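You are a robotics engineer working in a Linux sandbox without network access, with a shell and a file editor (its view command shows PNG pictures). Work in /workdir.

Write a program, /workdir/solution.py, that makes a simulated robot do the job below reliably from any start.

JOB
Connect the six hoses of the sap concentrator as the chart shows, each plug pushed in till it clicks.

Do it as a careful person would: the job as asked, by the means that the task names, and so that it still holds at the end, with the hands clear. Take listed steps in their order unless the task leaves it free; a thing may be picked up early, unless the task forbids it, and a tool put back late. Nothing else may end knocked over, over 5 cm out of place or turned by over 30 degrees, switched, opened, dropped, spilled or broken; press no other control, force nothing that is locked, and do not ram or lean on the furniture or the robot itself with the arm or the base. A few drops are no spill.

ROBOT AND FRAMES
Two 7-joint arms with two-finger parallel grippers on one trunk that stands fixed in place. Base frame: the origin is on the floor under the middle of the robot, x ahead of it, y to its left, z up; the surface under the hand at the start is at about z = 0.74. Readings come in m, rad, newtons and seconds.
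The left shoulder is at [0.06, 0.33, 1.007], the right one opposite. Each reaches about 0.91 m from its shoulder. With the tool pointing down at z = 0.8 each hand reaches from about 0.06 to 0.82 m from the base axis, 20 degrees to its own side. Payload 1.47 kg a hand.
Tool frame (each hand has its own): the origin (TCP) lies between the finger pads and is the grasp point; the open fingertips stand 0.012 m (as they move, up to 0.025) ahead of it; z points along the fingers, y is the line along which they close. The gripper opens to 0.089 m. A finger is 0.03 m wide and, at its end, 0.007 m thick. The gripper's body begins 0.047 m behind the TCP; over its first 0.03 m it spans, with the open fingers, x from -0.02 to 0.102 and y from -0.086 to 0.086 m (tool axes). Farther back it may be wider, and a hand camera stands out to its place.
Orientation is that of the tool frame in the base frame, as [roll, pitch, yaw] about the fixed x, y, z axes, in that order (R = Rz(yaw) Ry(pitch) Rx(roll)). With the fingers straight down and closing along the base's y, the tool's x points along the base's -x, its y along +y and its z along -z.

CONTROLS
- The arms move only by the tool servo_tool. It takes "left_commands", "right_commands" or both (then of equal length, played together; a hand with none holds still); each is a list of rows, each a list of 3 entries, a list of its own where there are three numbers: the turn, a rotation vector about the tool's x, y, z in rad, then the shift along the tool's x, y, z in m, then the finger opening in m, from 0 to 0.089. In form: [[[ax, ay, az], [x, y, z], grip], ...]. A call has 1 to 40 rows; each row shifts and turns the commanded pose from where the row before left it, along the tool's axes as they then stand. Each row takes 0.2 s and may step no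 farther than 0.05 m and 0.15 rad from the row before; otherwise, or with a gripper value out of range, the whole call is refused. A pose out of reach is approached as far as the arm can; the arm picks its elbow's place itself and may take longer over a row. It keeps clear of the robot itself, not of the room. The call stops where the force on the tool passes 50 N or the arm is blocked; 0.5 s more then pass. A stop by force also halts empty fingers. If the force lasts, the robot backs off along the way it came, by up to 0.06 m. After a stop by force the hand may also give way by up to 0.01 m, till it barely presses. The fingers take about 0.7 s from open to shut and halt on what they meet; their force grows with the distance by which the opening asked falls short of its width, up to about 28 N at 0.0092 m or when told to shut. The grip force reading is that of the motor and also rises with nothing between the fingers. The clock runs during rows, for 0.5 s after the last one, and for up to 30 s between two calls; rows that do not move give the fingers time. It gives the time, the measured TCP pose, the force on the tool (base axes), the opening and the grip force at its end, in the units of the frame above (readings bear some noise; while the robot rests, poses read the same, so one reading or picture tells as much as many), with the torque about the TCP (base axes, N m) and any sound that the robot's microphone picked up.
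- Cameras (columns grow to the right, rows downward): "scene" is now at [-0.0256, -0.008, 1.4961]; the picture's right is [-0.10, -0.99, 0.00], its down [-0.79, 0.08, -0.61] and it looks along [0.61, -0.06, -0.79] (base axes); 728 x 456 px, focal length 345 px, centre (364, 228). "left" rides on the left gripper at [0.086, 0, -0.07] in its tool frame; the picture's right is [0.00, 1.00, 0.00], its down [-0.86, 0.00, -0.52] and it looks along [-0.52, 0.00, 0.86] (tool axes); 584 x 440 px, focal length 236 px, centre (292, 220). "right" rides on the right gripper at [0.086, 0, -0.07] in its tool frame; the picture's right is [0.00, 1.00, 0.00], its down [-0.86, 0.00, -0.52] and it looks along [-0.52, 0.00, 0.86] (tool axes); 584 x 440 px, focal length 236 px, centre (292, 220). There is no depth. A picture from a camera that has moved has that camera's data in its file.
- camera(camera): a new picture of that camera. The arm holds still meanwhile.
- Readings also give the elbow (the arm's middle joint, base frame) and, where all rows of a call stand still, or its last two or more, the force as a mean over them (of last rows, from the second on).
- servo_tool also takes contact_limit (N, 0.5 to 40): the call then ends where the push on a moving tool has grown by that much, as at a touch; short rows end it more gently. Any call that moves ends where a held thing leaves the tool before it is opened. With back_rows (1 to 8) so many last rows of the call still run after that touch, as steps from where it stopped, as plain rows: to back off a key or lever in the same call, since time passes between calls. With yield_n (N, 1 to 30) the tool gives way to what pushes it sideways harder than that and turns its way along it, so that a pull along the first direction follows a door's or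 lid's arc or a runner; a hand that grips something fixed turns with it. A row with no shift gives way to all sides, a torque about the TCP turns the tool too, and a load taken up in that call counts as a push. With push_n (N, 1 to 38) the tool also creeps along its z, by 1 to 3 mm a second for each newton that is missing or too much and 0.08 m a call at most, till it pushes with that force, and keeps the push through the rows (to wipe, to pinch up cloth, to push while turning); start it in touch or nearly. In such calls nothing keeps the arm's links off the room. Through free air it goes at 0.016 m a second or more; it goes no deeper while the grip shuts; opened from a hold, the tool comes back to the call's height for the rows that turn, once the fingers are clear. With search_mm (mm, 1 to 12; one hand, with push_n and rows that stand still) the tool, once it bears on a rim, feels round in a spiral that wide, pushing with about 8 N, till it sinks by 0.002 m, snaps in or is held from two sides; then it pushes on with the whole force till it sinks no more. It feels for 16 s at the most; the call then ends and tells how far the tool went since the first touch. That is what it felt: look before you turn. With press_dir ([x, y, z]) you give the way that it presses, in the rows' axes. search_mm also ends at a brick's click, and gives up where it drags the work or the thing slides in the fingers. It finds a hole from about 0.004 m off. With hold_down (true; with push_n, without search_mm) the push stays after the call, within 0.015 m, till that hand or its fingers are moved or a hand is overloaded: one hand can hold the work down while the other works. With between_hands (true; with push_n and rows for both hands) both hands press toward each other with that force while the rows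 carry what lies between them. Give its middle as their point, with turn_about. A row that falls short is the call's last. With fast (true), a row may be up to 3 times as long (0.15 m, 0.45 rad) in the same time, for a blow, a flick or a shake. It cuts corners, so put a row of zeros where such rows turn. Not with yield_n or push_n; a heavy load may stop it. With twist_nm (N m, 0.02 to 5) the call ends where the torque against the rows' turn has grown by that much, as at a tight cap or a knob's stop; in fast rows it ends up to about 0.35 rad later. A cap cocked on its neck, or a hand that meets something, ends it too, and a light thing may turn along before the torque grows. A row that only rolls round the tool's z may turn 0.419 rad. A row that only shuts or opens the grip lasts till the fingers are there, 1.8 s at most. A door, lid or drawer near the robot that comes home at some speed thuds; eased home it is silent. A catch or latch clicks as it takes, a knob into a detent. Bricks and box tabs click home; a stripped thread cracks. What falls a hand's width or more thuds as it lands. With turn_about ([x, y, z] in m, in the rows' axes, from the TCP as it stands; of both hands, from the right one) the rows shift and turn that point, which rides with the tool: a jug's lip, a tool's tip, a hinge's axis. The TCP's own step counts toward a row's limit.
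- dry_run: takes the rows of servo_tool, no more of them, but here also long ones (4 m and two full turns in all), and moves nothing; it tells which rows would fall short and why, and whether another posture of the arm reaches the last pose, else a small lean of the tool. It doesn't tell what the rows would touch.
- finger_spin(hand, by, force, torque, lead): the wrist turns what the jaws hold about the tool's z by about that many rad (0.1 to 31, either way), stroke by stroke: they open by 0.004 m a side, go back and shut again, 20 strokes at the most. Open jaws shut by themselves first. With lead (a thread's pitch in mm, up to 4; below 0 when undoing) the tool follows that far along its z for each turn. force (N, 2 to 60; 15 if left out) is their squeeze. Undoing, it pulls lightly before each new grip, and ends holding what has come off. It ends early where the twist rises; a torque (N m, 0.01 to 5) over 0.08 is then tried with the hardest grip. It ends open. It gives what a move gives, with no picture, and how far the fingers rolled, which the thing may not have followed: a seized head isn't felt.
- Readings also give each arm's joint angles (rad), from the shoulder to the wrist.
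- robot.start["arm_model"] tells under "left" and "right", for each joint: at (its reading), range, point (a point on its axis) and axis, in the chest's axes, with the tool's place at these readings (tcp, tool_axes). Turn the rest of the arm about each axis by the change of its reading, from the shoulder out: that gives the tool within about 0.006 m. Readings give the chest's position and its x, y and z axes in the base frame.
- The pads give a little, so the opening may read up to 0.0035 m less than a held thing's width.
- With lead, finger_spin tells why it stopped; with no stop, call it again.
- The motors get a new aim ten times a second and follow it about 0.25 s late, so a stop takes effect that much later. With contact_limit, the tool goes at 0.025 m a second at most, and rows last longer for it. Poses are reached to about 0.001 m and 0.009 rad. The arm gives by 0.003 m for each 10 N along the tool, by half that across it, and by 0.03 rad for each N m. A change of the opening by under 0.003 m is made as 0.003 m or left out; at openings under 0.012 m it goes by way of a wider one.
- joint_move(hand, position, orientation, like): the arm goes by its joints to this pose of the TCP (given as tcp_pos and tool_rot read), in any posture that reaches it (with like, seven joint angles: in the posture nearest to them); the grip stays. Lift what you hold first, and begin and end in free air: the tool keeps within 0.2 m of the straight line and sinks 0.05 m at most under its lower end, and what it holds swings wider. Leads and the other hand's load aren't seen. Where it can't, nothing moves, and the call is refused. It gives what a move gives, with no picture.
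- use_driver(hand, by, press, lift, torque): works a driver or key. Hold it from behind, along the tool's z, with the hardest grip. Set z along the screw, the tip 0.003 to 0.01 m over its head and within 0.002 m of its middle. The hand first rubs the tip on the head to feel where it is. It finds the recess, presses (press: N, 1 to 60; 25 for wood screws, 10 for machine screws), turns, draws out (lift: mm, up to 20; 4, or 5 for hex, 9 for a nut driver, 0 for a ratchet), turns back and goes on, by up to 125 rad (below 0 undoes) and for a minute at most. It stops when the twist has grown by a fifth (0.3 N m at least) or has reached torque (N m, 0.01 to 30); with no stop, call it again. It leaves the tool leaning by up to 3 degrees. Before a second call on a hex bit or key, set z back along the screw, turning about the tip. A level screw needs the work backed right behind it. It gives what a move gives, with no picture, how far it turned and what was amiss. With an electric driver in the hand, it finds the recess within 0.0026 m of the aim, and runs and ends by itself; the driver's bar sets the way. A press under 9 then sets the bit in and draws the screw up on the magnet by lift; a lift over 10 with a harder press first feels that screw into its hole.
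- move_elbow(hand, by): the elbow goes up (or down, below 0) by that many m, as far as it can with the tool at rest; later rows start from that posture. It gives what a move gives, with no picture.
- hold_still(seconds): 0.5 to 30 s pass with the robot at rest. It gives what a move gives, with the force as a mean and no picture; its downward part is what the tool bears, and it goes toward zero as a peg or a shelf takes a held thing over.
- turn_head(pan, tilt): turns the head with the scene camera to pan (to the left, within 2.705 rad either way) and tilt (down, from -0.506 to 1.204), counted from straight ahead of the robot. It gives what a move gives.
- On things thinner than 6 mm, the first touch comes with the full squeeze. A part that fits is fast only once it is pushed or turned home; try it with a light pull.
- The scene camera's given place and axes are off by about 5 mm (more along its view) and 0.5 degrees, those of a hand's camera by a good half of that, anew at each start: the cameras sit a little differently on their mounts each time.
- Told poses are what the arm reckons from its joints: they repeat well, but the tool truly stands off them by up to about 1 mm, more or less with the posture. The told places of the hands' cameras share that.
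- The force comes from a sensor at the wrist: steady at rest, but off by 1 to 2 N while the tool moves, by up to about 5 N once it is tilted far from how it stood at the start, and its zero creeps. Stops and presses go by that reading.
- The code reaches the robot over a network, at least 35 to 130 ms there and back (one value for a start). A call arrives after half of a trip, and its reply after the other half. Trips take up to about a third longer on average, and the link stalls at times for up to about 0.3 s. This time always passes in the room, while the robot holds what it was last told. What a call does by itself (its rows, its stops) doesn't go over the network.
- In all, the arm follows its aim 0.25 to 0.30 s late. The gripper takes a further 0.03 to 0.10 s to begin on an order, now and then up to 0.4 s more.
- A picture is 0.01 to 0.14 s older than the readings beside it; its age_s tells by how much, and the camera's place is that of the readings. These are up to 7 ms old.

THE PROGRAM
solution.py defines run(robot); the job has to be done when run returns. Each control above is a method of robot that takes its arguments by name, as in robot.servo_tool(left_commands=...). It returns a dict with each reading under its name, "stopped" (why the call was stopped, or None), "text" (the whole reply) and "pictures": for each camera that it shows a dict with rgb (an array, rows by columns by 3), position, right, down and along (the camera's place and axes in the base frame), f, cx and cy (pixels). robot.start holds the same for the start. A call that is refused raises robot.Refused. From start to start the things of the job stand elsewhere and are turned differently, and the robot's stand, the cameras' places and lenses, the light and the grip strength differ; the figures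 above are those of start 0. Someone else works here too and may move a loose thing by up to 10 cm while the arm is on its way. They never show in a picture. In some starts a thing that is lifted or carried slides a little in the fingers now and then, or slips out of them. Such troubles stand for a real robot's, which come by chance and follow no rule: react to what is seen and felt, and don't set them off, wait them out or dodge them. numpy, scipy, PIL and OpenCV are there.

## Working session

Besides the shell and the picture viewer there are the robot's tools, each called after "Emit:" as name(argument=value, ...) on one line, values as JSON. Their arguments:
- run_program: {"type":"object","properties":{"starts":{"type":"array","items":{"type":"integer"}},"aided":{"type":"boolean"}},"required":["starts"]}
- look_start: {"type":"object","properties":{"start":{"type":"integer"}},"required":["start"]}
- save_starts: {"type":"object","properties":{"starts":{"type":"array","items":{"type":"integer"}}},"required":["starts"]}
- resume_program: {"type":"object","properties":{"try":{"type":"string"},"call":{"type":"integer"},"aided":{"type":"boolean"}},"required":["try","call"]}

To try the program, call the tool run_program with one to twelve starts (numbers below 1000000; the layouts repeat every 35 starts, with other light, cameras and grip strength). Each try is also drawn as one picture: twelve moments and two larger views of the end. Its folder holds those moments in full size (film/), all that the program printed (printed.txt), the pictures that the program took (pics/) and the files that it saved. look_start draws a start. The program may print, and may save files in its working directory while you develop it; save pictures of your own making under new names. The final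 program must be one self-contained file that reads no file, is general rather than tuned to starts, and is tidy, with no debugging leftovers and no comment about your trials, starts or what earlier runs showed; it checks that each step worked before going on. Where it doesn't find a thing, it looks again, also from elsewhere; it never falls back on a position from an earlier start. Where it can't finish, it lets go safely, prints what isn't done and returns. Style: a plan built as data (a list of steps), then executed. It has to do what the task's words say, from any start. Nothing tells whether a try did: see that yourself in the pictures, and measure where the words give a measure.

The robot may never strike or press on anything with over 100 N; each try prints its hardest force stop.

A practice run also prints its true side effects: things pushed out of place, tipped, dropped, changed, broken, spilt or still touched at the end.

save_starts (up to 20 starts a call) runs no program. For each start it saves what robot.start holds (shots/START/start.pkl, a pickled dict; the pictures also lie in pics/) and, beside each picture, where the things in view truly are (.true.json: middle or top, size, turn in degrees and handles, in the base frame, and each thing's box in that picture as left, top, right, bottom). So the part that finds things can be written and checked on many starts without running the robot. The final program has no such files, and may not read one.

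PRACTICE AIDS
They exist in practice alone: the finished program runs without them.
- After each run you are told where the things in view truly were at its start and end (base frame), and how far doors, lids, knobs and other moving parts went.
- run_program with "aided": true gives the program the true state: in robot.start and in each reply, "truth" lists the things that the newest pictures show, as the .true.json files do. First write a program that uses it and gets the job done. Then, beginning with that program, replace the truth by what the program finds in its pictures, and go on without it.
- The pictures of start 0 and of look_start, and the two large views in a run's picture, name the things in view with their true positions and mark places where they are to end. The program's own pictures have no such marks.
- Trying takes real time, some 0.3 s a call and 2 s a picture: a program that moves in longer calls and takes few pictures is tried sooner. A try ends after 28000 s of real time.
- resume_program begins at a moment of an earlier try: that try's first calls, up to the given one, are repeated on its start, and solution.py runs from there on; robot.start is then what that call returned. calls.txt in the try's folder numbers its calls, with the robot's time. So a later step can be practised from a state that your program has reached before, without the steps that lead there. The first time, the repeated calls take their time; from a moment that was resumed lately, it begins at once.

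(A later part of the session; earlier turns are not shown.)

```bash
cd /workdir && cat src/c_machine.py src/d_hoses.py
```

```text
# ---------------------------------------------------------------- finding the machine

def find_machine(view):
    """The machine's place, to about a centimetre, from the pattern of its dark sockets."""
    light = cv2.GaussianBlur(np.log(view.rgb.mean(2) + 8), (0, 0), 1.0)
    radius = 0.0174 * view.focal
    around = [ndimage.shift(light, (0.8 * radius * np.sin(a), radius * np.cos(a)), order=1, mode="nearest")
              for a in np.arange(12) * 30 * DEG]
    depth = np.sort(around, 0)[1] - light
    rows, columns = np.nonzero((depth == cv2.dilate(depth, np.ones((5, 5)))) & (depth > 0.25))
    spots = view.onto(np.c_[columns, rows], UP * (TABLE_Z + SOCKET_HEIGHT), UP)[:, :2]
    near = (spots[:, 0] > 0.3) & (spots[:, 0] < 1.0) & (np.abs(spots[:, 1]) < 1.0)
    spots, weight = spots[near], depth[rows, columns][near]
    best = (0.0, None, None)
    for first, second in itertools.permutations(spots, 2):
        span = np.linalg.norm(second - first)
        if span < 0.15 or (first - second)[1] < 0.7 * span:
            continue
        for a, b in zip(*np.nonzero(np.abs(ROW - ROW[:, None] - span) < 0.012)):
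            guess = first + np.outer((ROW - ROW[a]) / (ROW[b] - ROW[a]), second - first)
            gaps = np.linalg.norm(guess[:, None] - spots, axis=2)
            match, gap = gaps.argmin(1), gaps.min(1)
            score = (weight[match] * np.exp(-(gap / 0.006) ** 2)).sum()
            if score > best[0]:
                best = (score, match, gap < 0.008)
    _, match, good = best
    if match is None or good.sum() < 7:
        return None
    start, run = np.linalg.lstsq(np.c_[np.ones(12), ROW][good], spots[match[good]], rcond=None)[0]
    right = run / np.linalg.norm(run)
    return Machine(*(start + ROW.mean() * (run - right)), bearing(right) + np.pi / 2)


def find_ring(view, machine, s, search):
    """The pixel at the middle of the socket expected at s, if its ring shows whole."""
    offset = machine.point(s, 0.0, SOCKET_HEIGHT) - view.position
    distance = np.linalg.norm(offset)
    if distance > 0.45 or offset @ machine.inward < 0.4 * distance:
        return None

    def face(across, up):
        return view.project(machine.point(s + across, 0.0, SOCKET_HEIGHT + up))

    grey = view.rgb.mean(2)
    cell = 0.0005
    small, large = (np.arange(-n, n + 1) * cell for n in (28, 28 + int(search / cell)))
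    disc = (np.hypot(*np.meshgrid(small, small)) > RING_RADIUS + 0.0005).astype(np.float32)
    match = cv2.matchTemplate(sample(grey, face(*np.meshgrid(large, large))), disc, cv2.TM_CCOEFF_NORMED)
    _, quality, _, place = cv2.minMaxLoc(match)
    if quality < 0.6:
        return None
    middle = large[np.array(place) + 28]
    angles = np.arange(24) * 15 * DEG
    spokes = np.c_[np.cos(angles), np.sin(angles)]
    radii = np.linspace(RING_RADIUS - 0.0035, RING_RADIUS + 0.0045, 33)
    for _ in range(2):
        pixels = face(*(middle[:, None, None] + spokes.T[:, :, None] * radii))
        if not view.inside(pixels).all():
            return None
        profile = sample(grey, pixels)
        ring, panel = np.median(profile[:, :4]), np.median(profile[:, -4:])
        if panel < 1.3 * ring or profile[:, -1].min() < (ring + panel) / 2:
            return None
        dark = np.clip((panel - profile) / (panel - ring) * 1.5 - 0.25, 0, 1)
        edge = radii[0] + (dark.sum(1) - 0.5) * (radii[1] - radii[0])
        circle = np.c_[spokes, np.ones(24)]
        fit = np.linalg.lstsq(circle, edge, rcond=None)[0]
        middle = middle + fit[:2]
    if np.std(edge - circle @ fit) > 0.0006 or abs(fit[2] - RING_RADIUS) > 0.001 + 0.08 * search:
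        return None
    return face(*middle)


def calibrate(machine, views):
    """The machine's exact place and each hand camera's mounting, from the sockets seen."""
    hands = list(SHOULDERS)
    guess = np.array([*machine.origin[:2], machine.heading, TABLE_Z, *np.zeros(12)])
    spread = np.array([0.02, 0.02, 0.05, 0.001, *[0.0025, 0.0025, 0.004, 0.004, 0.004, 0.004] * 2])

    def apply(values):
        for view in views:
            view.correct(values[4:].reshape(2, 6)[hands.index(view.name)])
        return Machine(*values[:4])

    def misfit(scaled, seen):
        model = apply(guess + scaled * spread)
        errors = [(view.project(model.point(s, 0.0, SOCKET_HEIGHT)) - pixel) / 0.4 for view, s, pixel in seen]
        return np.concatenate([*errors, scaled])

    scaled = np.zeros(16)
    for search in (0.026, 0.012, 0.005):
        seen = [(view, s, find_ring(view, machine, s, search)) for view in views for s in ROW]
        seen = [sight for sight in seen if sight[2] is not None]
        scaled = optimize.least_squares(misfit, scaled, args=(seen,), loss="soft_l1", f_scale=2.0).x
        machine = apply(guess + scaled * spread)
    counts = [sum(view.name == hand for view, _, _ in seen) for hand in hands]
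    if min(counts) < 6 or np.median(np.abs(misfit(scaled, seen))) > 2.0:
        return None
    return machine, dict(zip(hands, (scaled * spread)[4:].reshape(2, 6)))


# ---------------------------------------------------------------- finding the hoses

PATH_STEP = 0.005


def unhidden(view, pixels):
    """Which pixels of a hand camera lie above the fingers or between them."""
    across, down = np.moveaxis((pixels - view.centre) / view.focal, -1, 0)
    return view.inside(pixels) & ((down < 0.1) | ((np.abs(across) < 0.07) & (down < 0.4)))


def likeness(ratio, colour):
    """From 0 to 1, how much pixels look like a hose; `ratio` is their colour over the table's."""
    red, green, blue = np.moveaxis(ratio, -1, 0)
    light = ratio.mean(-1)
    chroma = (red - (green + blue) / 2 + 0.866j * (green - blue)) / (light + 0.03)
    if colour == "black":
        return np.clip((0.56 - light) / 0.24, 0, 1) * np.clip((0.6 - np.abs(chroma)) / 0.2, 0, 1)
    hue, leeway, saturation = TINTS[colour]
    match = np.clip((leeway - np.abs(wrap(np.angle(chroma) - hue))) / (6 * DEG), 0, 1)
    return match * np.clip((np.abs(chroma) / saturation - 0.2) / 0.55, 0, 1)


def paleness(ratio):
    """From 0 to 1, how much pixels look like a plug's grey pin."""
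    red, green, blue = np.moveaxis(ratio, -1, 0)
    return np.clip((blue / (red + 0.03) - 1.03) / 0.15, 0, 1) * np.clip((red / (blue + 0.03) - 0.5) / 0.15, 0, 1) \
        * np.clip((green - 0.55) / 0.2, 0, 1)


def table_edges(machine, views):
    """The table's left, right and front edge in the machine's frame: where the light drops."""
    def drop(view, s, d, places):
        pixels = view.project(machine.point(s, d))
        light = ndimage.grey_closing(np.median(np.log(sample(view.rgb, pixels).mean(2) + 5), axis=1), 30)
        seen = view.inside(pixels).all(1)
        slope = ndimage.gaussian_filter1d(light, 3, order=1) * ndimage.binary_erosion(seen, iterations=5)
        return places[slope.argmin()]

    out, across = np.arange(0.03, 0.3, 0.001), np.linspace(0.0, 0.25, 60)[None]
    left, right, front = -0.07 - out, ROW[-1] + 0.05 + out, 0.14 + out
    return (drop(views[0], left[:, None], across, left), drop(views[1], right[:, None], across, right),
            drop(views[0], across, front[:, None], front))


Plug = namedtuple("Plug", "colour front heading pitch")


class TableMap:
    """The table seen from above, put together from hand camera pictures."""

    def __init__(self, machine, edges, views, window, cell):
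        self.machine, self.cell = machine, cell
        self.corner = np.array([window[0], window[2]])
        s, d = np.meshgrid(np.arange(window[0], window[1], cell), np.arange(window[2], window[3], cell))
        left, right, front = edges
        behind = (d < 0.003) & (s > MACHINE_ENDS[0]) & (s < MACHINE_ENDS[1])
        table = (s > left + 0.005) & (s < right - 0.005) & (d < front - 0.005) & ~behind
        points = machine.point(s, d, 0.005)
        ratio, total = np.zeros(points.shape), np.zeros(s.shape)
        for view in views:
            pixels = view.project(points)
            seen = table & unhidden(view, pixels)
            if seen.any():
                colours = sample(view.rgb, pixels)
                view.table_colour = np.median(colours[seen], 0) + 1
                weight = seen * (0.3 / np.linalg.norm(points - view.position, axis=2)) ** 24
                ratio += colours / view.table_colour * weight[..., None]
                total += weight
        ratio = np.where(total[..., None] > 0, ratio / np.maximum(total, 1e-30)[..., None], 1.0).astype(np.float32)
        self.pale = paleness(ratio)
        self.likeness = {colour: likeness(ratio, colour).astype(np.float32) for colour in CHART}
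        self.plugs = {colour: self.find_plugs(colour) for colour in CHART}
        self.paths = {colour: self.find_path(colour) for colour in CHART}
        self.masks = {colour: self.find_mask(colour) for colour in CHART}
        self.gaps = {}

    def cells(self, points):
        return (self.machine.local(points)[..., :2] - self.corner) / self.cell

    def places(self, cells):
        s, d = np.moveaxis(np.asarray(cells) * self.cell + self.corner, -1, 0)
        return self.machine.point(s, d)

    def patch(self, image, points, headings, ahead, aside):
        """The image over a rectangle at each point, turned by its heading: one row per point."""
        x, y = (part.ravel() for part in np.meshgrid(ahead, aside))
        cos, sin = np.cos(headings)[:, None], np.sin(headings)[:, None]
        offsets = np.stack([cos * x - sin * y, sin * x + cos * y, 0 * cos * x], -1)
        return sample(image, self.cells(np.reshape(points, (-1, 1, 3)) + offsets))

    def plug_scores(self, colour, fronts, headings):
        def mean(image, first, last, aside):
            return self.patch(image, fronts, headings, np.linspace(first, last, 6), aside).mean(1)

        like = self.likeness[colour]
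        sides = [mean(like, -0.023, -0.002, [y, 1.2 * y]) for y in (-0.0047, 0.0047)]
        flanks = [mean(like, -0.023, 0.0, [y, 1.25 * y]) for y in (-0.0105, 0.0105)]
        return (0.5 * np.minimum(*sides) + 0.5 * np.mean(sides, 0) - 0.25 * (np.mean(flanks, 0) + np.minimum(*flanks))
                + 0.3 * mean(like, -0.004, -0.001, [-0.005, 0.0, 0.005])
                - 0.8 * mean(like, 0.002, 0.012, [-0.005, 0.0, 0.005])
                + 0.3 * mean(self.pale, 0.003, 0.012, [-0.001, 0.001])
                + 0.2 * mean(like, -0.045, -0.03, [-0.001, 0.001]))

    def find_plugs(self, colour):
        """Plugs of this colour lying on the table, the clearest first."""
        thick = cv2.GaussianBlur(self.likeness[colour], (0, 0), 0.006 / self.cell)
        size = int(0.02 / self.cell) | 1
        rows, columns = np.nonzero((thick == cv2.dilate(thick, np.ones((size, size)))) & (thick > 0.45))
        found = []
        for index in np.argsort(-thick[rows, columns])[:10]:
            middle = self.places([columns[index], rows[index]])
            turns, ahead = (part.ravel() for part in np.meshgrid(np.arange(36) * 10 * DEG, np.arange(3, 12) * 0.002))
            tries = np.c_[middle[0] + ahead * np.cos(turns), middle[1] + ahead * np.sin(turns), turns]
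            for scale in (0.0, 1.0, 0.5, 0.25):
                if scale:
                    nudges = np.array(list(itertools.product(range(-2, 3), repeat=3)))
                    tries = best + nudges * scale * [0.0012, 0.0012, 4 * DEG]
                scores = self.plug_scores(colour, np.c_[tries[:, :2], 0 * tries[:, 0]], tries[:, 2])
                best = tries[scores.argmax()]
            front = np.array([best[0], best[1], self.machine.origin[2] + BODY_RADIUS]) - 0.001 * along(best[2])
            found.append((scores.max(), Plug(colour, front, best[2], 0.0)))
        plugs = []
        for score, plug in sorted(found, key=lambda item: -item[0]):
            if score > 0.95 and all(np.linalg.norm(plug.front - other.front) > 0.014 for other in plugs):
                plugs.append(plug)
        return plugs[:2]

    def follow(self, ridge, point, heading, length):
        """Points along a hose from here on, across short gaps where others cover it."""
        turns = np.linspace(-0.6, 0.6, 25)
        path, lost = [], 0
        while len(path) * PATH_STEP < length and lost * PATH_STEP < 0.05:
            rays = self.patch(ridge, point, heading + turns, np.linspace(0.003, 0.024, 8), [0.0])
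            scores = rays @ np.linspace(1.5, 0.5, 8) / 8 - 0.3 * turns ** 2
            if scores.max() > 0.05:
                heading += turns[scores.argmax()]
            point = point + PATH_STEP * along(heading)
            path.append(point)
            lost = 0 if self.value(ridge, point) > 0.15 else lost + 1
        return path[:len(path) - lost]

    def find_path(self, colour):
        """Points along the hose of this colour, from one of its plugs if any shows."""
        narrow, wide = (cv2.GaussianBlur(self.likeness[colour], (0, 0), width / self.cell) for width in (0.002, 0.008))
        ridge = np.clip(1.6 * narrow - 1.3 * wide, 0, 1)
        paths = [self.follow(ridge, plug.front - PLUG_LENGTH * along(plug.heading), plug.heading + np.pi, HOSE_LENGTH)
                 for plug in self.plugs[colour]]
        if len(paths) == 2 and max(map(len, paths)) * PATH_STEP < 0.9 * HOSE_LENGTH:
            paths = [paths[0] + paths[1][::-1]]
        if not paths:
            line = cv2.GaussianBlur(ridge, (0, 0), 0.01 / self.cell) * ridge
            point = self.places(cv2.minMaxLoc(line)[3])
            headings = np.arange(18) * 10 * DEG
            heading = headings[self.patch(ridge, point, headings, np.linspace(-0.02, 0.02, 9), [0.0]).sum(1).argmax()]
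            back, forth = (self.follow(ridge, point, heading + turn, HOSE_LENGTH) for turn in (np.pi, 0.0))
            paths = [back[::-1] + [point] + forth]
        return np.reshape(max(paths, key=len), (-1, 3)) * [1, 1, 0] + UP * (self.machine.origin[2] + HOSE_RADIUS)

    def find_mask(self, colour):
        """The cells that this hose covers. Black counts only along its path, since shadows are dark too."""
        mask = np.zeros(self.pale.shape, np.uint8)
        for point in self.paths[colour]:
            cv2.circle(mask, np.rint(self.cells(point)).astype(int), round(HOSE_RADIUS / self.cell), 1, -1)
        for plug in self.plugs[colour]:
            ends = [plug.front + ahead * along(plug.heading) for ahead in (0.011, -0.023)]
            cv2.line(mask, *np.rint(self.cells(ends)).astype(int), 1, round(2 * BODY_RADIUS / self.cell))
        if colour != "black":
            core = np.ones((round(0.004 / self.cell),) * 2)
            mask |= cv2.morphologyEx((self.likeness[colour] > 0.5).astype(np.uint8), cv2.MORPH_OPEN, core)
        return mask > 0

    def value(self, image, points):
        return sample(image, self.cells(np.reshape(points, (1, -1, 3))))[0]

    def gap(self, colour):
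        """An image of the distance to the nearest hose of another colour."""
        if colour not in self.gaps:
            others = np.any([mask for other, mask in self.masks.items() if other != colour], 0)
            self.gaps[colour] = cv2.distanceTransform((~others).astype(np.uint8), cv2.DIST_L2, 5) * self.cell
        return self.gaps[colour]

    def lies_on(self, upper, lower):
        path = self.paths[lower]
        if len(path) == 0:
            return False
        covered = self.value(self.likeness[upper], path) > 0.5 + self.value(self.likeness[lower], path)
        return bool(np.any(covered & (self.value(self.masks[upper].astype(np.float32), path) > 0.5)))

    def clearance(self, colour, point, heading, length, width):
        """How far other hoses keep from a rectangle round this point."""
        return float(self.patch(self.gap(colour), point, [heading], np.linspace(-length, length, 9) / 2,
                                np.linspace(-width, width, 9) / 2).min())

    def stretch_near(self, colour, point, heading):
        """The middle line of the hose close to where it is expected, or None."""
        aside, turns = (part.ravel() for part in np.meshgrid(np.arange(-20, 21) * 0.0005, np.arange(-8, 9) * 3 * DEG))
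        points = point + np.outer(aside, along(heading + np.pi / 2))
        core, flanks = (self.patch(self.likeness[colour], points, heading + turns, np.linspace(-0.015, 0.015, 9), lines)
                        .mean(1) for lines in ([-0.0025, 0.0, 0.0025], [-0.006, 0.006]))
        best = np.argmax(core - flanks)
        return (points[best], heading + turns[best]) if (core - flanks)[best] > 0.3 else None


def plug_axes(heading, pitch):
    return Rotation.from_euler("ZY", [heading, -pitch]).as_matrix()


def outline(view, front, axes, rings, skip):
    """Points on the silhouette of a round, convex part, in its own frame, and their outward normals."""
    angles = np.arange(16) * np.pi / 8
    corners = np.concatenate([np.c_[np.full(16, t), r * np.cos(angles), r * np.sin(angles)] for t, r in rings])
    pixels = view.project(front + corners @ axes.T)
    hull = cv2.convexHull(pixels.astype(np.float32), returnPoints=False).ravel()
    points, normals = [], []
    for a, b in zip(hull, np.roll(hull, -1)):
        run = pixels[b] - pixels[a]
        length = np.linalg.norm(run)
        normal = np.array([run[1], -run[0]]) / (length + 1e-9)
        normal *= np.sign(normal @ (pixels[a] - pixels.mean(0)))
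        count = int(round(length / 1.5))
        for share in (np.arange(count) + 0.5) / max(count, 1):
            point = corners[a] + share * (corners[b] - corners[a])
            if not skip(point):
                points.append(point)
                normals.append(normal)
    return np.reshape(points, (-1, 3)), np.reshape(normals, (-1, 2))


def edge_offsets(image, pixels, normals, span, least):
    """How far out along each normal the image falls most steeply; nan where it does not."""
    steps = np.arange(-span - 1.5, span + 1.6, 0.5)
    profile = sample(image, pixels[:, None] + steps[:, None] * normals[:, None])
    fall = -ndimage.gaussian_filter1d(profile, 1.2, axis=1, order=1, mode="nearest")
    peak = (fall * np.exp(-0.5 * (steps / span) ** 2))[:, 3:-3].argmax(1) + 3
    before, at, after = (fall[np.arange(len(peak)), peak + k] for k in (-1, 0, 1))
    shift = np.clip(0.5 * (before - after) / np.minimum(before - 2 * at + after, -1e-6), -1, 1)
    return np.where(at > least, steps[peak] + 0.5 * shift, np.nan)


def plug_images(view, colour):
    """Two images in which the plug's body and its pin stand out bright."""
    ratio = view.rgb / view.table_colour
    light = ratio.mean(2)
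    body = -0.6 * np.log(light + 0.1) if colour == "black" else likeness(ratio, colour) * (0.5 + 0.7 * light)
    return body.astype(np.float32), np.log(ratio[..., 2] + 0.1).astype(np.float32)


def fit_plug(plug, views):
    """The plug's place in space from its outline in several pictures, or None if that does not fit."""
    parts = [([(0.0, 0.0073), (-BODY_LENGTH, 0.0073), (-PLUG_LENGTH, TAPER_RADIUS)], lambda p: p[0] < 1e-4 - PLUG_LENGTH),
             ([(0.0, PIN_RADIUS), (PIN_LENGTH - 0.0035, PIN_RADIUS), (PIN_LENGTH - 0.001, 0.0023), (PIN_LENGTH, 0.0005)],
              lambda p: p[0] < 0.005)]
    images = [plug_images(view, plug.colour) for view in views]
    guess = np.array([*plug.front, plug.heading, plug.pitch, *np.zeros(2 * len(views))])
    spread = np.array([0.01, 0.01, 0.01, 0.3, 0.2, *np.full(2 * len(views), 0.5)])

    def misfit(scaled, edges):
        values = guess + scaled * spread
        axes = plug_axes(*values[3:5])
        errors = [((view.project(values[:3] + points @ axes.T) - pixels) * normals).sum(1) + swell
                  for (view, points, normals, pixels), swell in zip(edges, values[5:])]
        return np.concatenate([*errors, scaled])

    scaled = np.zeros(len(guess))
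    for span in (5.0, 4.0, 3.0, 2.0, 2.0):
        values = guess + scaled * spread
        axes = plug_axes(*values[3:5])
        edges, expected = [], 0
        for view, pair in zip(views, images):
            for (rings, skip), image in zip(parts, pair):
                points, normals = outline(view, values[:3], axes, rings, skip)
                if not len(points):
                    return None
                pixels = view.project(values[:3] + points @ axes.T)
                offsets = edge_offsets(image, pixels, normals, span, 0.02)
                good = np.isfinite(offsets) & unhidden(view, pixels)
                edges.append((view, points[good], normals[good], (pixels + offsets[:, None] * normals)[good]))
                expected += len(points)
        scaled = optimize.least_squares(misfit, scaled, args=(edges,), loss="cauchy", f_scale=0.15 * span).x
    values = guess + scaled * spread
    if (np.abs(misfit(scaled, edges)[:-len(guess)]) < 0.8).sum() < 0.55 * expected:
        return None
    return Plug(plug.colour, values[:3], values[3], values[4])



def shows_plug(view, machine, socket, colour):
    """Whether a plug of this colour sticks out of the socket."""
    s, d = np.meshgrid(SOCKETS[socket] + np.linspace(-0.003, 0.003, 3), np.linspace(0.01, 0.026, 7))
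    pixels = view.project(machine.point(s, d, SOCKET_HEIGHT))
    return likeness(sample(view.rgb, pixels) / view.table_colour, colour).mean() > 0.45
```

```bash
cd /workdir && cat src/e_moves.py
```

```text
# ---------------------------------------------------------------- choosing the moves

GRIP_TILT = 7 * DEG         # keeps the wrist off the tanks while a plug goes in
GRIP_BACK = 0.023           # from the front of a plug's body back to the TCP
FINGER_LENGTH = 0.0255      # from the TCP to the tips of nearly shut fingers
PLUG_OPENING, HOSE_OPENING = 0.022, 0.016
CARRY_HEIGHT, HANG_HEIGHT = 0.105, 0.39
TAIL_BACK = 0.09            # how far behind a lifted plug its hose hangs down
BOW_RADIUS = 0.09           # of the curve in which a hose leaves its socket
TAIL_SWINGS = np.array([-85, -77, -70, -63, -56, 56, 63, 70, 77, 85]) * DEG
HARD = 4.0                  # the cost of what is better avoided by an extra move

# `plug` is None for a grip on the hose itself; `overhang` reaches to the front of the plug's body.
Grip = namedtuple("Grip", "colour hand pose overhang plug")
Move = namedtuple("Move", "cost grip route socket")


def grip_opening(grip):
    return HOSE_OPENING if grip.plug is None else PLUG_OPENING


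def tip_corners(opening):
    return np.array([[x, y * (0.007 + opening / 2), FINGER_LENGTH] for x in (-0.015, 0.015) for y in (-1, 1)])


def standing(machine, pose, opening):
    """The pose at the height where the fingertips touch the table."""
    return pose.at_height(machine.origin[2] - (tip_corners(opening) @ pose.axes[2]).min())


def plug_grasp(machine, plug):
    pose = Pose(plug.front - GRIP_BACK * along(plug.heading), plug.heading, GRIP_TILT + plug.pitch)
    return standing(machine, pose, PLUG_OPENING)


def room(machine, pose, opening, filled=()):
    """The hand's least distance from the machine and the plugs in the `filled` sockets."""
    side = 0.053 + opening / 2
    shape = [(-0.02, side, -0.038), (0.02, side, -0.038), (-0.02, 0.0, -0.047), (0.065, 0.02, -0.065),
             (0.11, 0.02, -0.06), (-0.035, 0.045, -0.15), (0.04, 0.045, -0.15)]
    corners = np.concatenate([tip_corners(opening), shape, np.multiply(shape, [1, -1, 1])])
    s, d, h = machine.local(pose.point + corners @ pose.axes.T).T
    front = np.select([h > 0.26, h > 0.115], [-0.15, -0.018], 0.0)
    for socket in filled:
        front[(np.abs(s - SOCKETS[socket]) < 0.03) & (h < 0.08)] = PLUG_LENGTH
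    return float(np.max([d - front, MACHINE_ENDS[0] - s, s - MACHINE_ENDS[1]], axis=0).min())


def passable(machine, hand, waypoints, opening=PLUG_OPENING):
    """The way from the first waypoint to the last, bent to stay within reach and off the machine."""
    route = []
    for pose in interpolate(waypoints, 0.06, 0.45)[1:-1]:
        pose = leaning(hand, pose)
        while room(machine, pose, opening) < 0.004:
            pose = pose.moved(-0.005 * machine.inward)
        route.append(pose)
    return route + [waypoints[-1]]


def gate(machine, socket):
    """Where a plug waits, above and in front of its socket."""
    return Pose(machine.point(SOCKETS[socket], 0.058, CARRY_HEIGHT), machine.heading, GRIP_TILT)


def pressing(machine, end):
    """How far the arm must be able to reach when it presses a plug home from this gate."""
    return end.moved(0.052 * machine.inward - 0.03 * UP)


def bend(machine, socket, pose):
    """By how much a hose from this socket has curved to the right when it passes through the pose."""
    chord = bearing(pose.point - machine.socket(socket))
    return wrap(chord - machine.heading - np.pi) + wrap(pose.heading - chord)


def closing_gate(machine, grasp, first, second):
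    """The gate of the second socket, wound so that the hose ends in a plain bow without a twist."""
    side = np.sign(SOCKETS[second] - SOCKETS[first])
    return gate(machine, second)._replace(heading=grasp.heading + side * np.pi - bend(machine, first, grasp))


def bow_waypoints(machine, grasp, first, second, end):
    """Swings the second plug round the first one's socket."""
    side = np.sign(SOCKETS[second] - SOCKETS[first])
    start = grasp.at_height(end.point[2])
    corner = end._replace(heading=end.heading - side * 40 * DEG).moved(
        -side * 0.035 * machine.right - 0.045 * machine.inward)
    s, d, _ = (machine.local([start.point, corner.point]) - [SOCKETS[first], PLUG_LENGTH, 0.0]).T
    radii, angles, headings = (np.linspace(*pair, 6)[1:-1] for pair in
                               (np.hypot(s, d), np.arctan2(s, d), (start.heading, corner.heading)))
    points = machine.point(SOCKETS[first] + radii * np.sin(angles),
                           np.clip(PLUG_LENGTH + radii * np.cos(angles), 0.1, 0.26), CARRY_HEIGHT)
    return [start, *(Pose(point, heading, GRIP_TILT) for point, heading in zip(points, headings)), corner, end]


def laid_hose(machine, socket, swing, length):
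    """The point and heading this far along a hose that curves from its socket by `swing`, then runs straight."""
    turned = np.clip(swing, -length / BOW_RADIUS, length / BOW_RADIUS)
    straight = length - BOW_RADIUS * abs(turned)
    s = np.sign(swing) * BOW_RADIUS * (1 - np.cos(turned)) + straight * np.sin(turned)
    d = BOW_RADIUS * np.sin(abs(turned)) + straight * np.cos(turned)
    return machine.point(SOCKETS[socket] + s, PLUG_LENGTH + d, BODY_RADIUS), machine.heading + np.pi + turned


def straight_hose(pose, length):
    """The point and heading this far along a hose that trails straight behind a pose."""
    return pose.point - length * along(pose.heading), pose.heading + np.pi


def hanging_waypoints(machine, hand, grasp, curve, end):
    """Lifts the whole hose clear, then lays it along the curve, from its far plug toward `end`."""
    laying = []
    for length, height in ((0.40, HANG_HEIGHT), (0.30, 0.31), (0.22, 0.23), (0.16, 0.16)):
        point, heading = curve(length)
        heading = end.heading + min(1.0, length / 0.3) * wrap(heading + np.pi - end.heading)
        pose = Pose(point, heading, GRIP_TILT).at_height(machine.origin[2] + height)
        heading = relaxed(hand, pose.moved(TAIL_BACK * along(heading))).heading
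        laying.append(pose._replace(heading=heading).moved(TAIL_BACK * along(heading)))
    s = np.clip(machine.local(grasp.point)[0], -0.05, ROW[-1] + 0.05)
    return [grasp.moved(0.08 * UP), Pose(machine.point(s, 0.17, HANG_HEIGHT), grasp.heading, GRIP_TILT), *laying, end]


class Chooser:
    """Weighs the moves that one survey of the table allows."""

    def __init__(self, machine, edges, table, seated, setbacks):
        self.machine, self.edges, self.table = machine, edges, table
        self.seated, self.setbacks = seated, setbacks
        self.known_tails = {}

    def anchor(self, colour):
        """The hose's sockets as (filled, empty) if just one of them is filled."""
        first, second = sorted(CHART[colour], key=lambda socket: socket not in self.seated)
        return (first, second) if first in self.seated and second not in self.seated else None

    def edge_distance(self, point):
        s, d, _ = self.machine.local(point)
        return min(s - self.edges[0], self.edges[1] - s, self.edges[2] - d)

    def setback(self, colour, hand, point):
        """Makes what has gone wrong before less attractive."""
        return sum((1.5 if hand == tried else 0.7) for failed, tried, place in self.setbacks
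                   if failed == colour and np.linalg.norm((place - point)[:2]) < 0.015)

    def grip_cost(self, grip):
        pose, opening = grip.pose, grip_opening(grip)
        clearance = self.table.clearance(grip.colour, pose.point, pose.heading, 0.032, opening + 0.014)
        if (clearance < 0.0005 or self.edge_distance(pose.point) < 0.005
                or room(self.machine, pose, opening, self.seated) < 0.005):
            return np.inf
        return (strain_cost(grip.hand, [pose]) + max(0.0, 1 - clearance / 0.008)
                + self.setback(grip.colour, grip.hand, pose.point))

    def usable(self, colour, places):
        """(cost, grip) for each way to take hold at these (pose, overhang, plug)."""
        grips = [Grip(colour, hand, wound_pose, overhang, plug) for pose, overhang, plug in places
                 for hand in SHOULDERS for wound_pose in windings(hand, pose)]
        return [(cost, grip) for cost, grip in ((self.grip_cost(grip), grip) for grip in grips) if np.isfinite(cost)]

    def plug_grips(self, colour):
        return self.usable(colour, [(plug_grasp(self.machine, plug), GRIP_BACK, plug)
                                    for plug in self.table.plugs[colour]])

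    def stretches(self, colour):
        """(point, heading toward the nearer loose end, length to that end) along the hose."""
        path, anchor = self.table.paths[colour], self.anchor(colour)
        if anchor and len(path) and not self.table.plugs[colour]:
            distance = np.linalg.norm(path[[0, -1]] - self.machine.socket(anchor[0]), axis=1)
            path = path if distance[0] > distance[1] else path[::-1]
        found = []
        for index in range(3, len(path) - 3, 2):
            heading, length = bearing(path[index - 3] - path[index + 3]), (index + 1) * PATH_STEP
            if not anchor and length > HOSE_LENGTH / 2:
                heading, length = heading + np.pi, HOSE_LENGTH - length
            if 0.018 < length < 0.6 * HOSE_LENGTH:
                found.append((path[index], heading, length))
        return found

    def hose_grips(self, colour):
        return self.usable(colour, [(standing(self.machine, Pose(point, heading), HOSE_OPENING), length + PLUG_LENGTH, None)
                                    for point, heading, length in self.stretches(colour)])

    def spot_cost(self, plug):
        """How bad a place this is to leave a plug that is to be taken up again."""
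        middle = plug.front - 0.015 * along(plug.heading)
        if (self.edge_distance(plug.front) < 0.04
                or room(self.machine, plug_grasp(self.machine, plug), PLUG_OPENING, SOCKETS) < 0.015):
            return np.inf
        clearance = self.table.clearance(plug.colour, middle, plug.heading, 0.05, 0.002)
        return 2 * max(0.0, 1 - clearance / 0.055) ** 2 + max(0.0, 1 - self.edge_distance(plug.front) / 0.06)

    def socket_cost(self, hand, *poses):
        """The strain of a way that ends at a gate."""
        return strain_cost(hand, [*poses, pressing(self.machine, poses[-1])])

    def grasps(self, plug):
        return [(hand, pose) for hand in SHOULDERS for pose in windings(hand, plug_grasp(self.machine, plug))]

    def closing_cost(self, plug, first, second):
        """How hard it would be to bring this plug to the second socket."""
        ends = [(hand, grasp, closing_gate(self.machine, grasp, first, second)) for hand, grasp in self.grasps(plug)]
        return min(self.socket_cost(hand, grasp, end) + 0.1 * abs(end.heading - grasp.heading)
                   for hand, grasp, end in ends)

    def onward_cost(self, plug):
        """How hard it would be to finish the hose from a plug that lies here."""
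        if anchor := self.anchor(plug.colour):
            return self.closing_cost(plug, *anchor)
        return min(self.socket_cost(hand, grasp, end) + min(cost for cost, _, _ in self.tails(plug.colour, first))
                   for hand, grasp in self.grasps(plug) for first in CHART[plug.colour]
                   for end in windings(hand, gate(self.machine, first)))

    def tails(self, colour, first):
        """(closing cost, swing, loose plug) for the ways the hose may be left lying once its first plug is in."""
        if first not in self.known_tails:
            second, = set(CHART[colour]) - {first}
            plugs = [(swing, Plug(colour, *laid_hose(self.machine, first, swing, HOSE_LENGTH + 0.015), 0.0))
                     for swing in TAIL_SWINGS]
            self.known_tails[first] = [(min(HARD, self.closing_cost(plug, first, second)), swing, plug)
                                       for swing, plug in plugs if self.edge_distance(plug.front) > 0.04]
        return self.known_tails[first]

    def best(self, drafts, count=6):
        """Works the cheapest drafts of (cost, grip, waypoints, socket) out into moves."""
        moves = []
        for cost, grip, waypoints, socket in sorted(drafts, key=lambda draft: draft[0]):
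            if len(moves) == count or not np.isfinite(cost):
                break
            route = passable(self.machine, grip.hand, [grip.pose, *waypoints])
            if np.isfinite(strain_cost(grip.hand, route)):
                moves.append(Move(cost, grip, route, socket))
        return moves

    def hanging(self, grip, curve, end):
        """The cost and the waypoints of carrying a whole hose by one plug."""
        waypoints = hanging_waypoints(self.machine, grip.hand, grip.pose, curve, end)
        strain = strain_cost(grip.hand, [leaning(grip.hand, pose) for pose in waypoints[2:-1]] + [end])
        askew = abs(wrap(waypoints[2].heading + np.pi - curve(HOSE_LENGTH)[1]))
        return strain + 0.6 * askew + 0.08 * abs(waypoints[2].heading - grip.pose.heading), waypoints

    def first_plugs(self, colour):
        drafts = []
        for (grip_cost, grip), first in itertools.product(self.plug_grips(colour), CHART[colour]):
            for (closing, swing, tail), end in itertools.product(self.tails(colour, first),
                                                                 windings(grip.hand, gate(self.machine, first))):
                cost, waypoints = self.hanging(grip, partial(laid_hose, self.machine, first, swing), end)
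                cost += grip_cost + closing + self.spot_cost(tail) + 0.5 * self.socket_cost(grip.hand, end)
                drafts.append((cost, grip, waypoints, first))
        return self.best(drafts)

    def second_plugs(self, colour):
        first, second = self.anchor(colour)
        drafts = []
        for cost, grip in self.plug_grips(colour):
            plain = closing_gate(self.machine, grip.pose, first, second)
            for end in windings(grip.hand, plain):
                twist = HARD if abs(end.heading - plain.heading) > 1 else 0.0
                drafts.append((cost + twist + self.socket_cost(grip.hand, end), grip,
                               bow_waypoints(self.machine, grip.pose, first, second, end), second))
        return self.best(drafts)

    def drags(self, grip):
        """Drafts that draw what is gripped a short way, till its plug is in the clear and within easy reach."""
        anchor, pose = self.anchor(grip.colour), grip.pose
        drafts = []
        for across, d, turn in itertools.product(np.arange(-6, 7) * 0.04, np.arange(0.11, 0.28, 0.03),
                                                 np.arange(-2, 3) * 25 * DEG):
            point = self.machine.point(self.machine.local(pose.point)[0] + across, d)
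            end = Pose(point, pose.heading + turn, pose.tilt).at_height(pose.point[2] + 0.015)
            shift = end.point - pose.point
            if np.linalg.norm(shift[:2]) + 0.05 * abs(turn) < 0.03:
                continue
            if anchor:
                chord = point - self.machine.socket(anchor[0])
                share = np.linalg.norm(chord[:2]) / (HOSE_LENGTH + 2 * PLUG_LENGTH - grip.overhang)
                if not 0.6 < share < 0.92 or abs(wrap(end.heading - bearing(chord))) > 1.0:
                    continue
            plug = Plug(grip.colour, end.point + grip.overhang * along(end.heading), end.heading, 0.0)
            cost = self.spot_cost(plug) + strain_cost(grip.hand, [end])
            if np.isfinite(cost):
                cost += (min(HARD, self.onward_cost(plug)) + 2 * np.linalg.norm(shift[:2]) + 0.3 * abs(turn)
                         + 6 * max(0.0, -shift @ along(pose.heading)))
                drafts.append((cost, grip, [pose.moved(0.06 * UP), end.moved(0.04 * UP), end], None))
        return drafts

    def transfers(self, grip):
        """Drafts that carry a loose hose by its plug and lay it down along the table."""
        if grip.plug is None or self.anchor(grip.colour):
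            return []
        drafts = []
        for s, d, side in itertools.product(np.arange(0.0, 0.81, 0.08), (0.19, 0.22, 0.25), (-1, 1)):
            pose = Pose(self.machine.point(s, d), self.machine.heading + side * np.pi / 2, grip.pose.tilt)
            plug = Plug(grip.colour, pose.point + GRIP_BACK * along(pose.heading), pose.heading, 0.0)
            tail = Plug(grip.colour, *straight_hose(pose, HOSE_LENGTH + PLUG_LENGTH), 0.0)
            spots = self.spot_cost(plug) + 0.3 * self.spot_cost(tail)
            for end in windings(grip.hand, pose.at_height(grip.pose.point[2] + 0.015)) if np.isfinite(spots) else ():
                cost, waypoints = self.hanging(grip, partial(straight_hose, end), end)
                drafts.append((1 + cost + spots + self.onward_cost(plug), grip, waypoints, None))
        return drafts

    def shifts(self, colour):
        grips = [(cost + 12 * grip.overhang, grip) for cost, grip in self.plug_grips(colour) + self.hose_grips(colour)]
        return self.best([(cost + draft[0], *draft[1:]) for cost, grip in sorted(grips, key=lambda item: item[0])[:4]
                          for draft in self.drags(grip) + self.transfers(grip)])

    def rakes(self, colour):
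        """Moves that reach behind a hose with shut fingers and draw it away from the machine."""
        moves = []
        for point, heading, length in self.stretches(colour):
            s, d, _ = self.machine.local(point)
            slant = abs(np.sin(heading - self.machine.heading - np.pi / 2))
            behind = max(0.0135, d - 0.013 - 0.015 * slant)
            if d > 0.1 or slant > 0.7:
                continue
            corridor = self.machine.point(s, np.arange(behind, 0.14, 0.01))
            gaps = self.table.value(self.table.gap(colour), corridor)
            cost = (8 * abs(length - 0.04) + max(0.0, 0.012 + 0.015 * slant - (d - behind)) / 0.003
                    + 3 * max(0.0, 1 - gaps[0] / 0.018) + 1.5 * np.mean(gaps < 0.02))
            for hand, side in itertools.product(SHOULDERS, (-1, 1)):
                route = [raking(self.machine, hand, corner, side, self.seated) for corner in corridor]
                if all(route):
                    total = cost + strain_cost(hand, route) + self.setback(colour, hand, route[0].point)
                    moves.append(Move(total, Grip(colour, hand, route[0], length, None), route[1:], None))
        return sorted((move for move in moves if np.isfinite(move.cost)), key=lambda move: move.cost)

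    def lies_free(self, colour):
        """Whether a plug of this hose stays within the hand's reach when all sockets are filled."""
        return any(room(self.machine, plug_grasp(self.machine, plug), PLUG_OPENING, SOCKETS) > 0.007
                   for plug in self.table.plugs[colour])

    def order(self, colours):
        """Hoses that lie on top go first, and so do those that another's bow would cover."""
        def harm(early, late):
            left, right = sorted(SOCKETS[socket] for socket in CHART[early])
            places = [self.machine.local(plug.front) for plug in self.table.plugs[late]]
            covered = [left - 0.03 < s < right + 0.03 and d < 0.19 for s, d, _ in places]
            return (1.5 * self.table.lies_on(late, early) + 0.4 * sum(covered) + all(covered)
                    + 10 * bool(self.anchor(late)) + 2 * blocked[early])

        blocked = {colour: not self.plug_grips(colour) for colour in colours}
        harms = {pair: harm(*pair) for pair in itertools.permutations(colours, 2)}
        return min(itertools.permutations(colours),
                   key=lambda order: sum(harms[pair] for pair in itertools.combinations(order, 2)))


def strain_cost(hand, poses):
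    worst = max(effort(hand, pose) for pose in poses)
    return 2 * worst ** 2 if worst < 1 else np.inf


def raking(machine, hand, corner, side, filled):
    """Shut fingers with their lowest edge at `corner`, leaning just enough for the hand to clear the machine."""
    heading = wound(hand, corner, machine.heading - side * np.pi / 2)
    for roll in np.arange(4, 41, 2) * DEG:
        pose = Pose(corner, heading, 0.0, side * roll)
        pose = pose.moved(-pose.axes @ [0.0, -side * 0.007, FINGER_LENGTH])
        tips = machine.local(corner)[1] - 0.014 * np.cos(roll)
        if room(machine, pose, 0.0, filled) > min(0.006, tips - 0.0005):
            return pose
    return None
```

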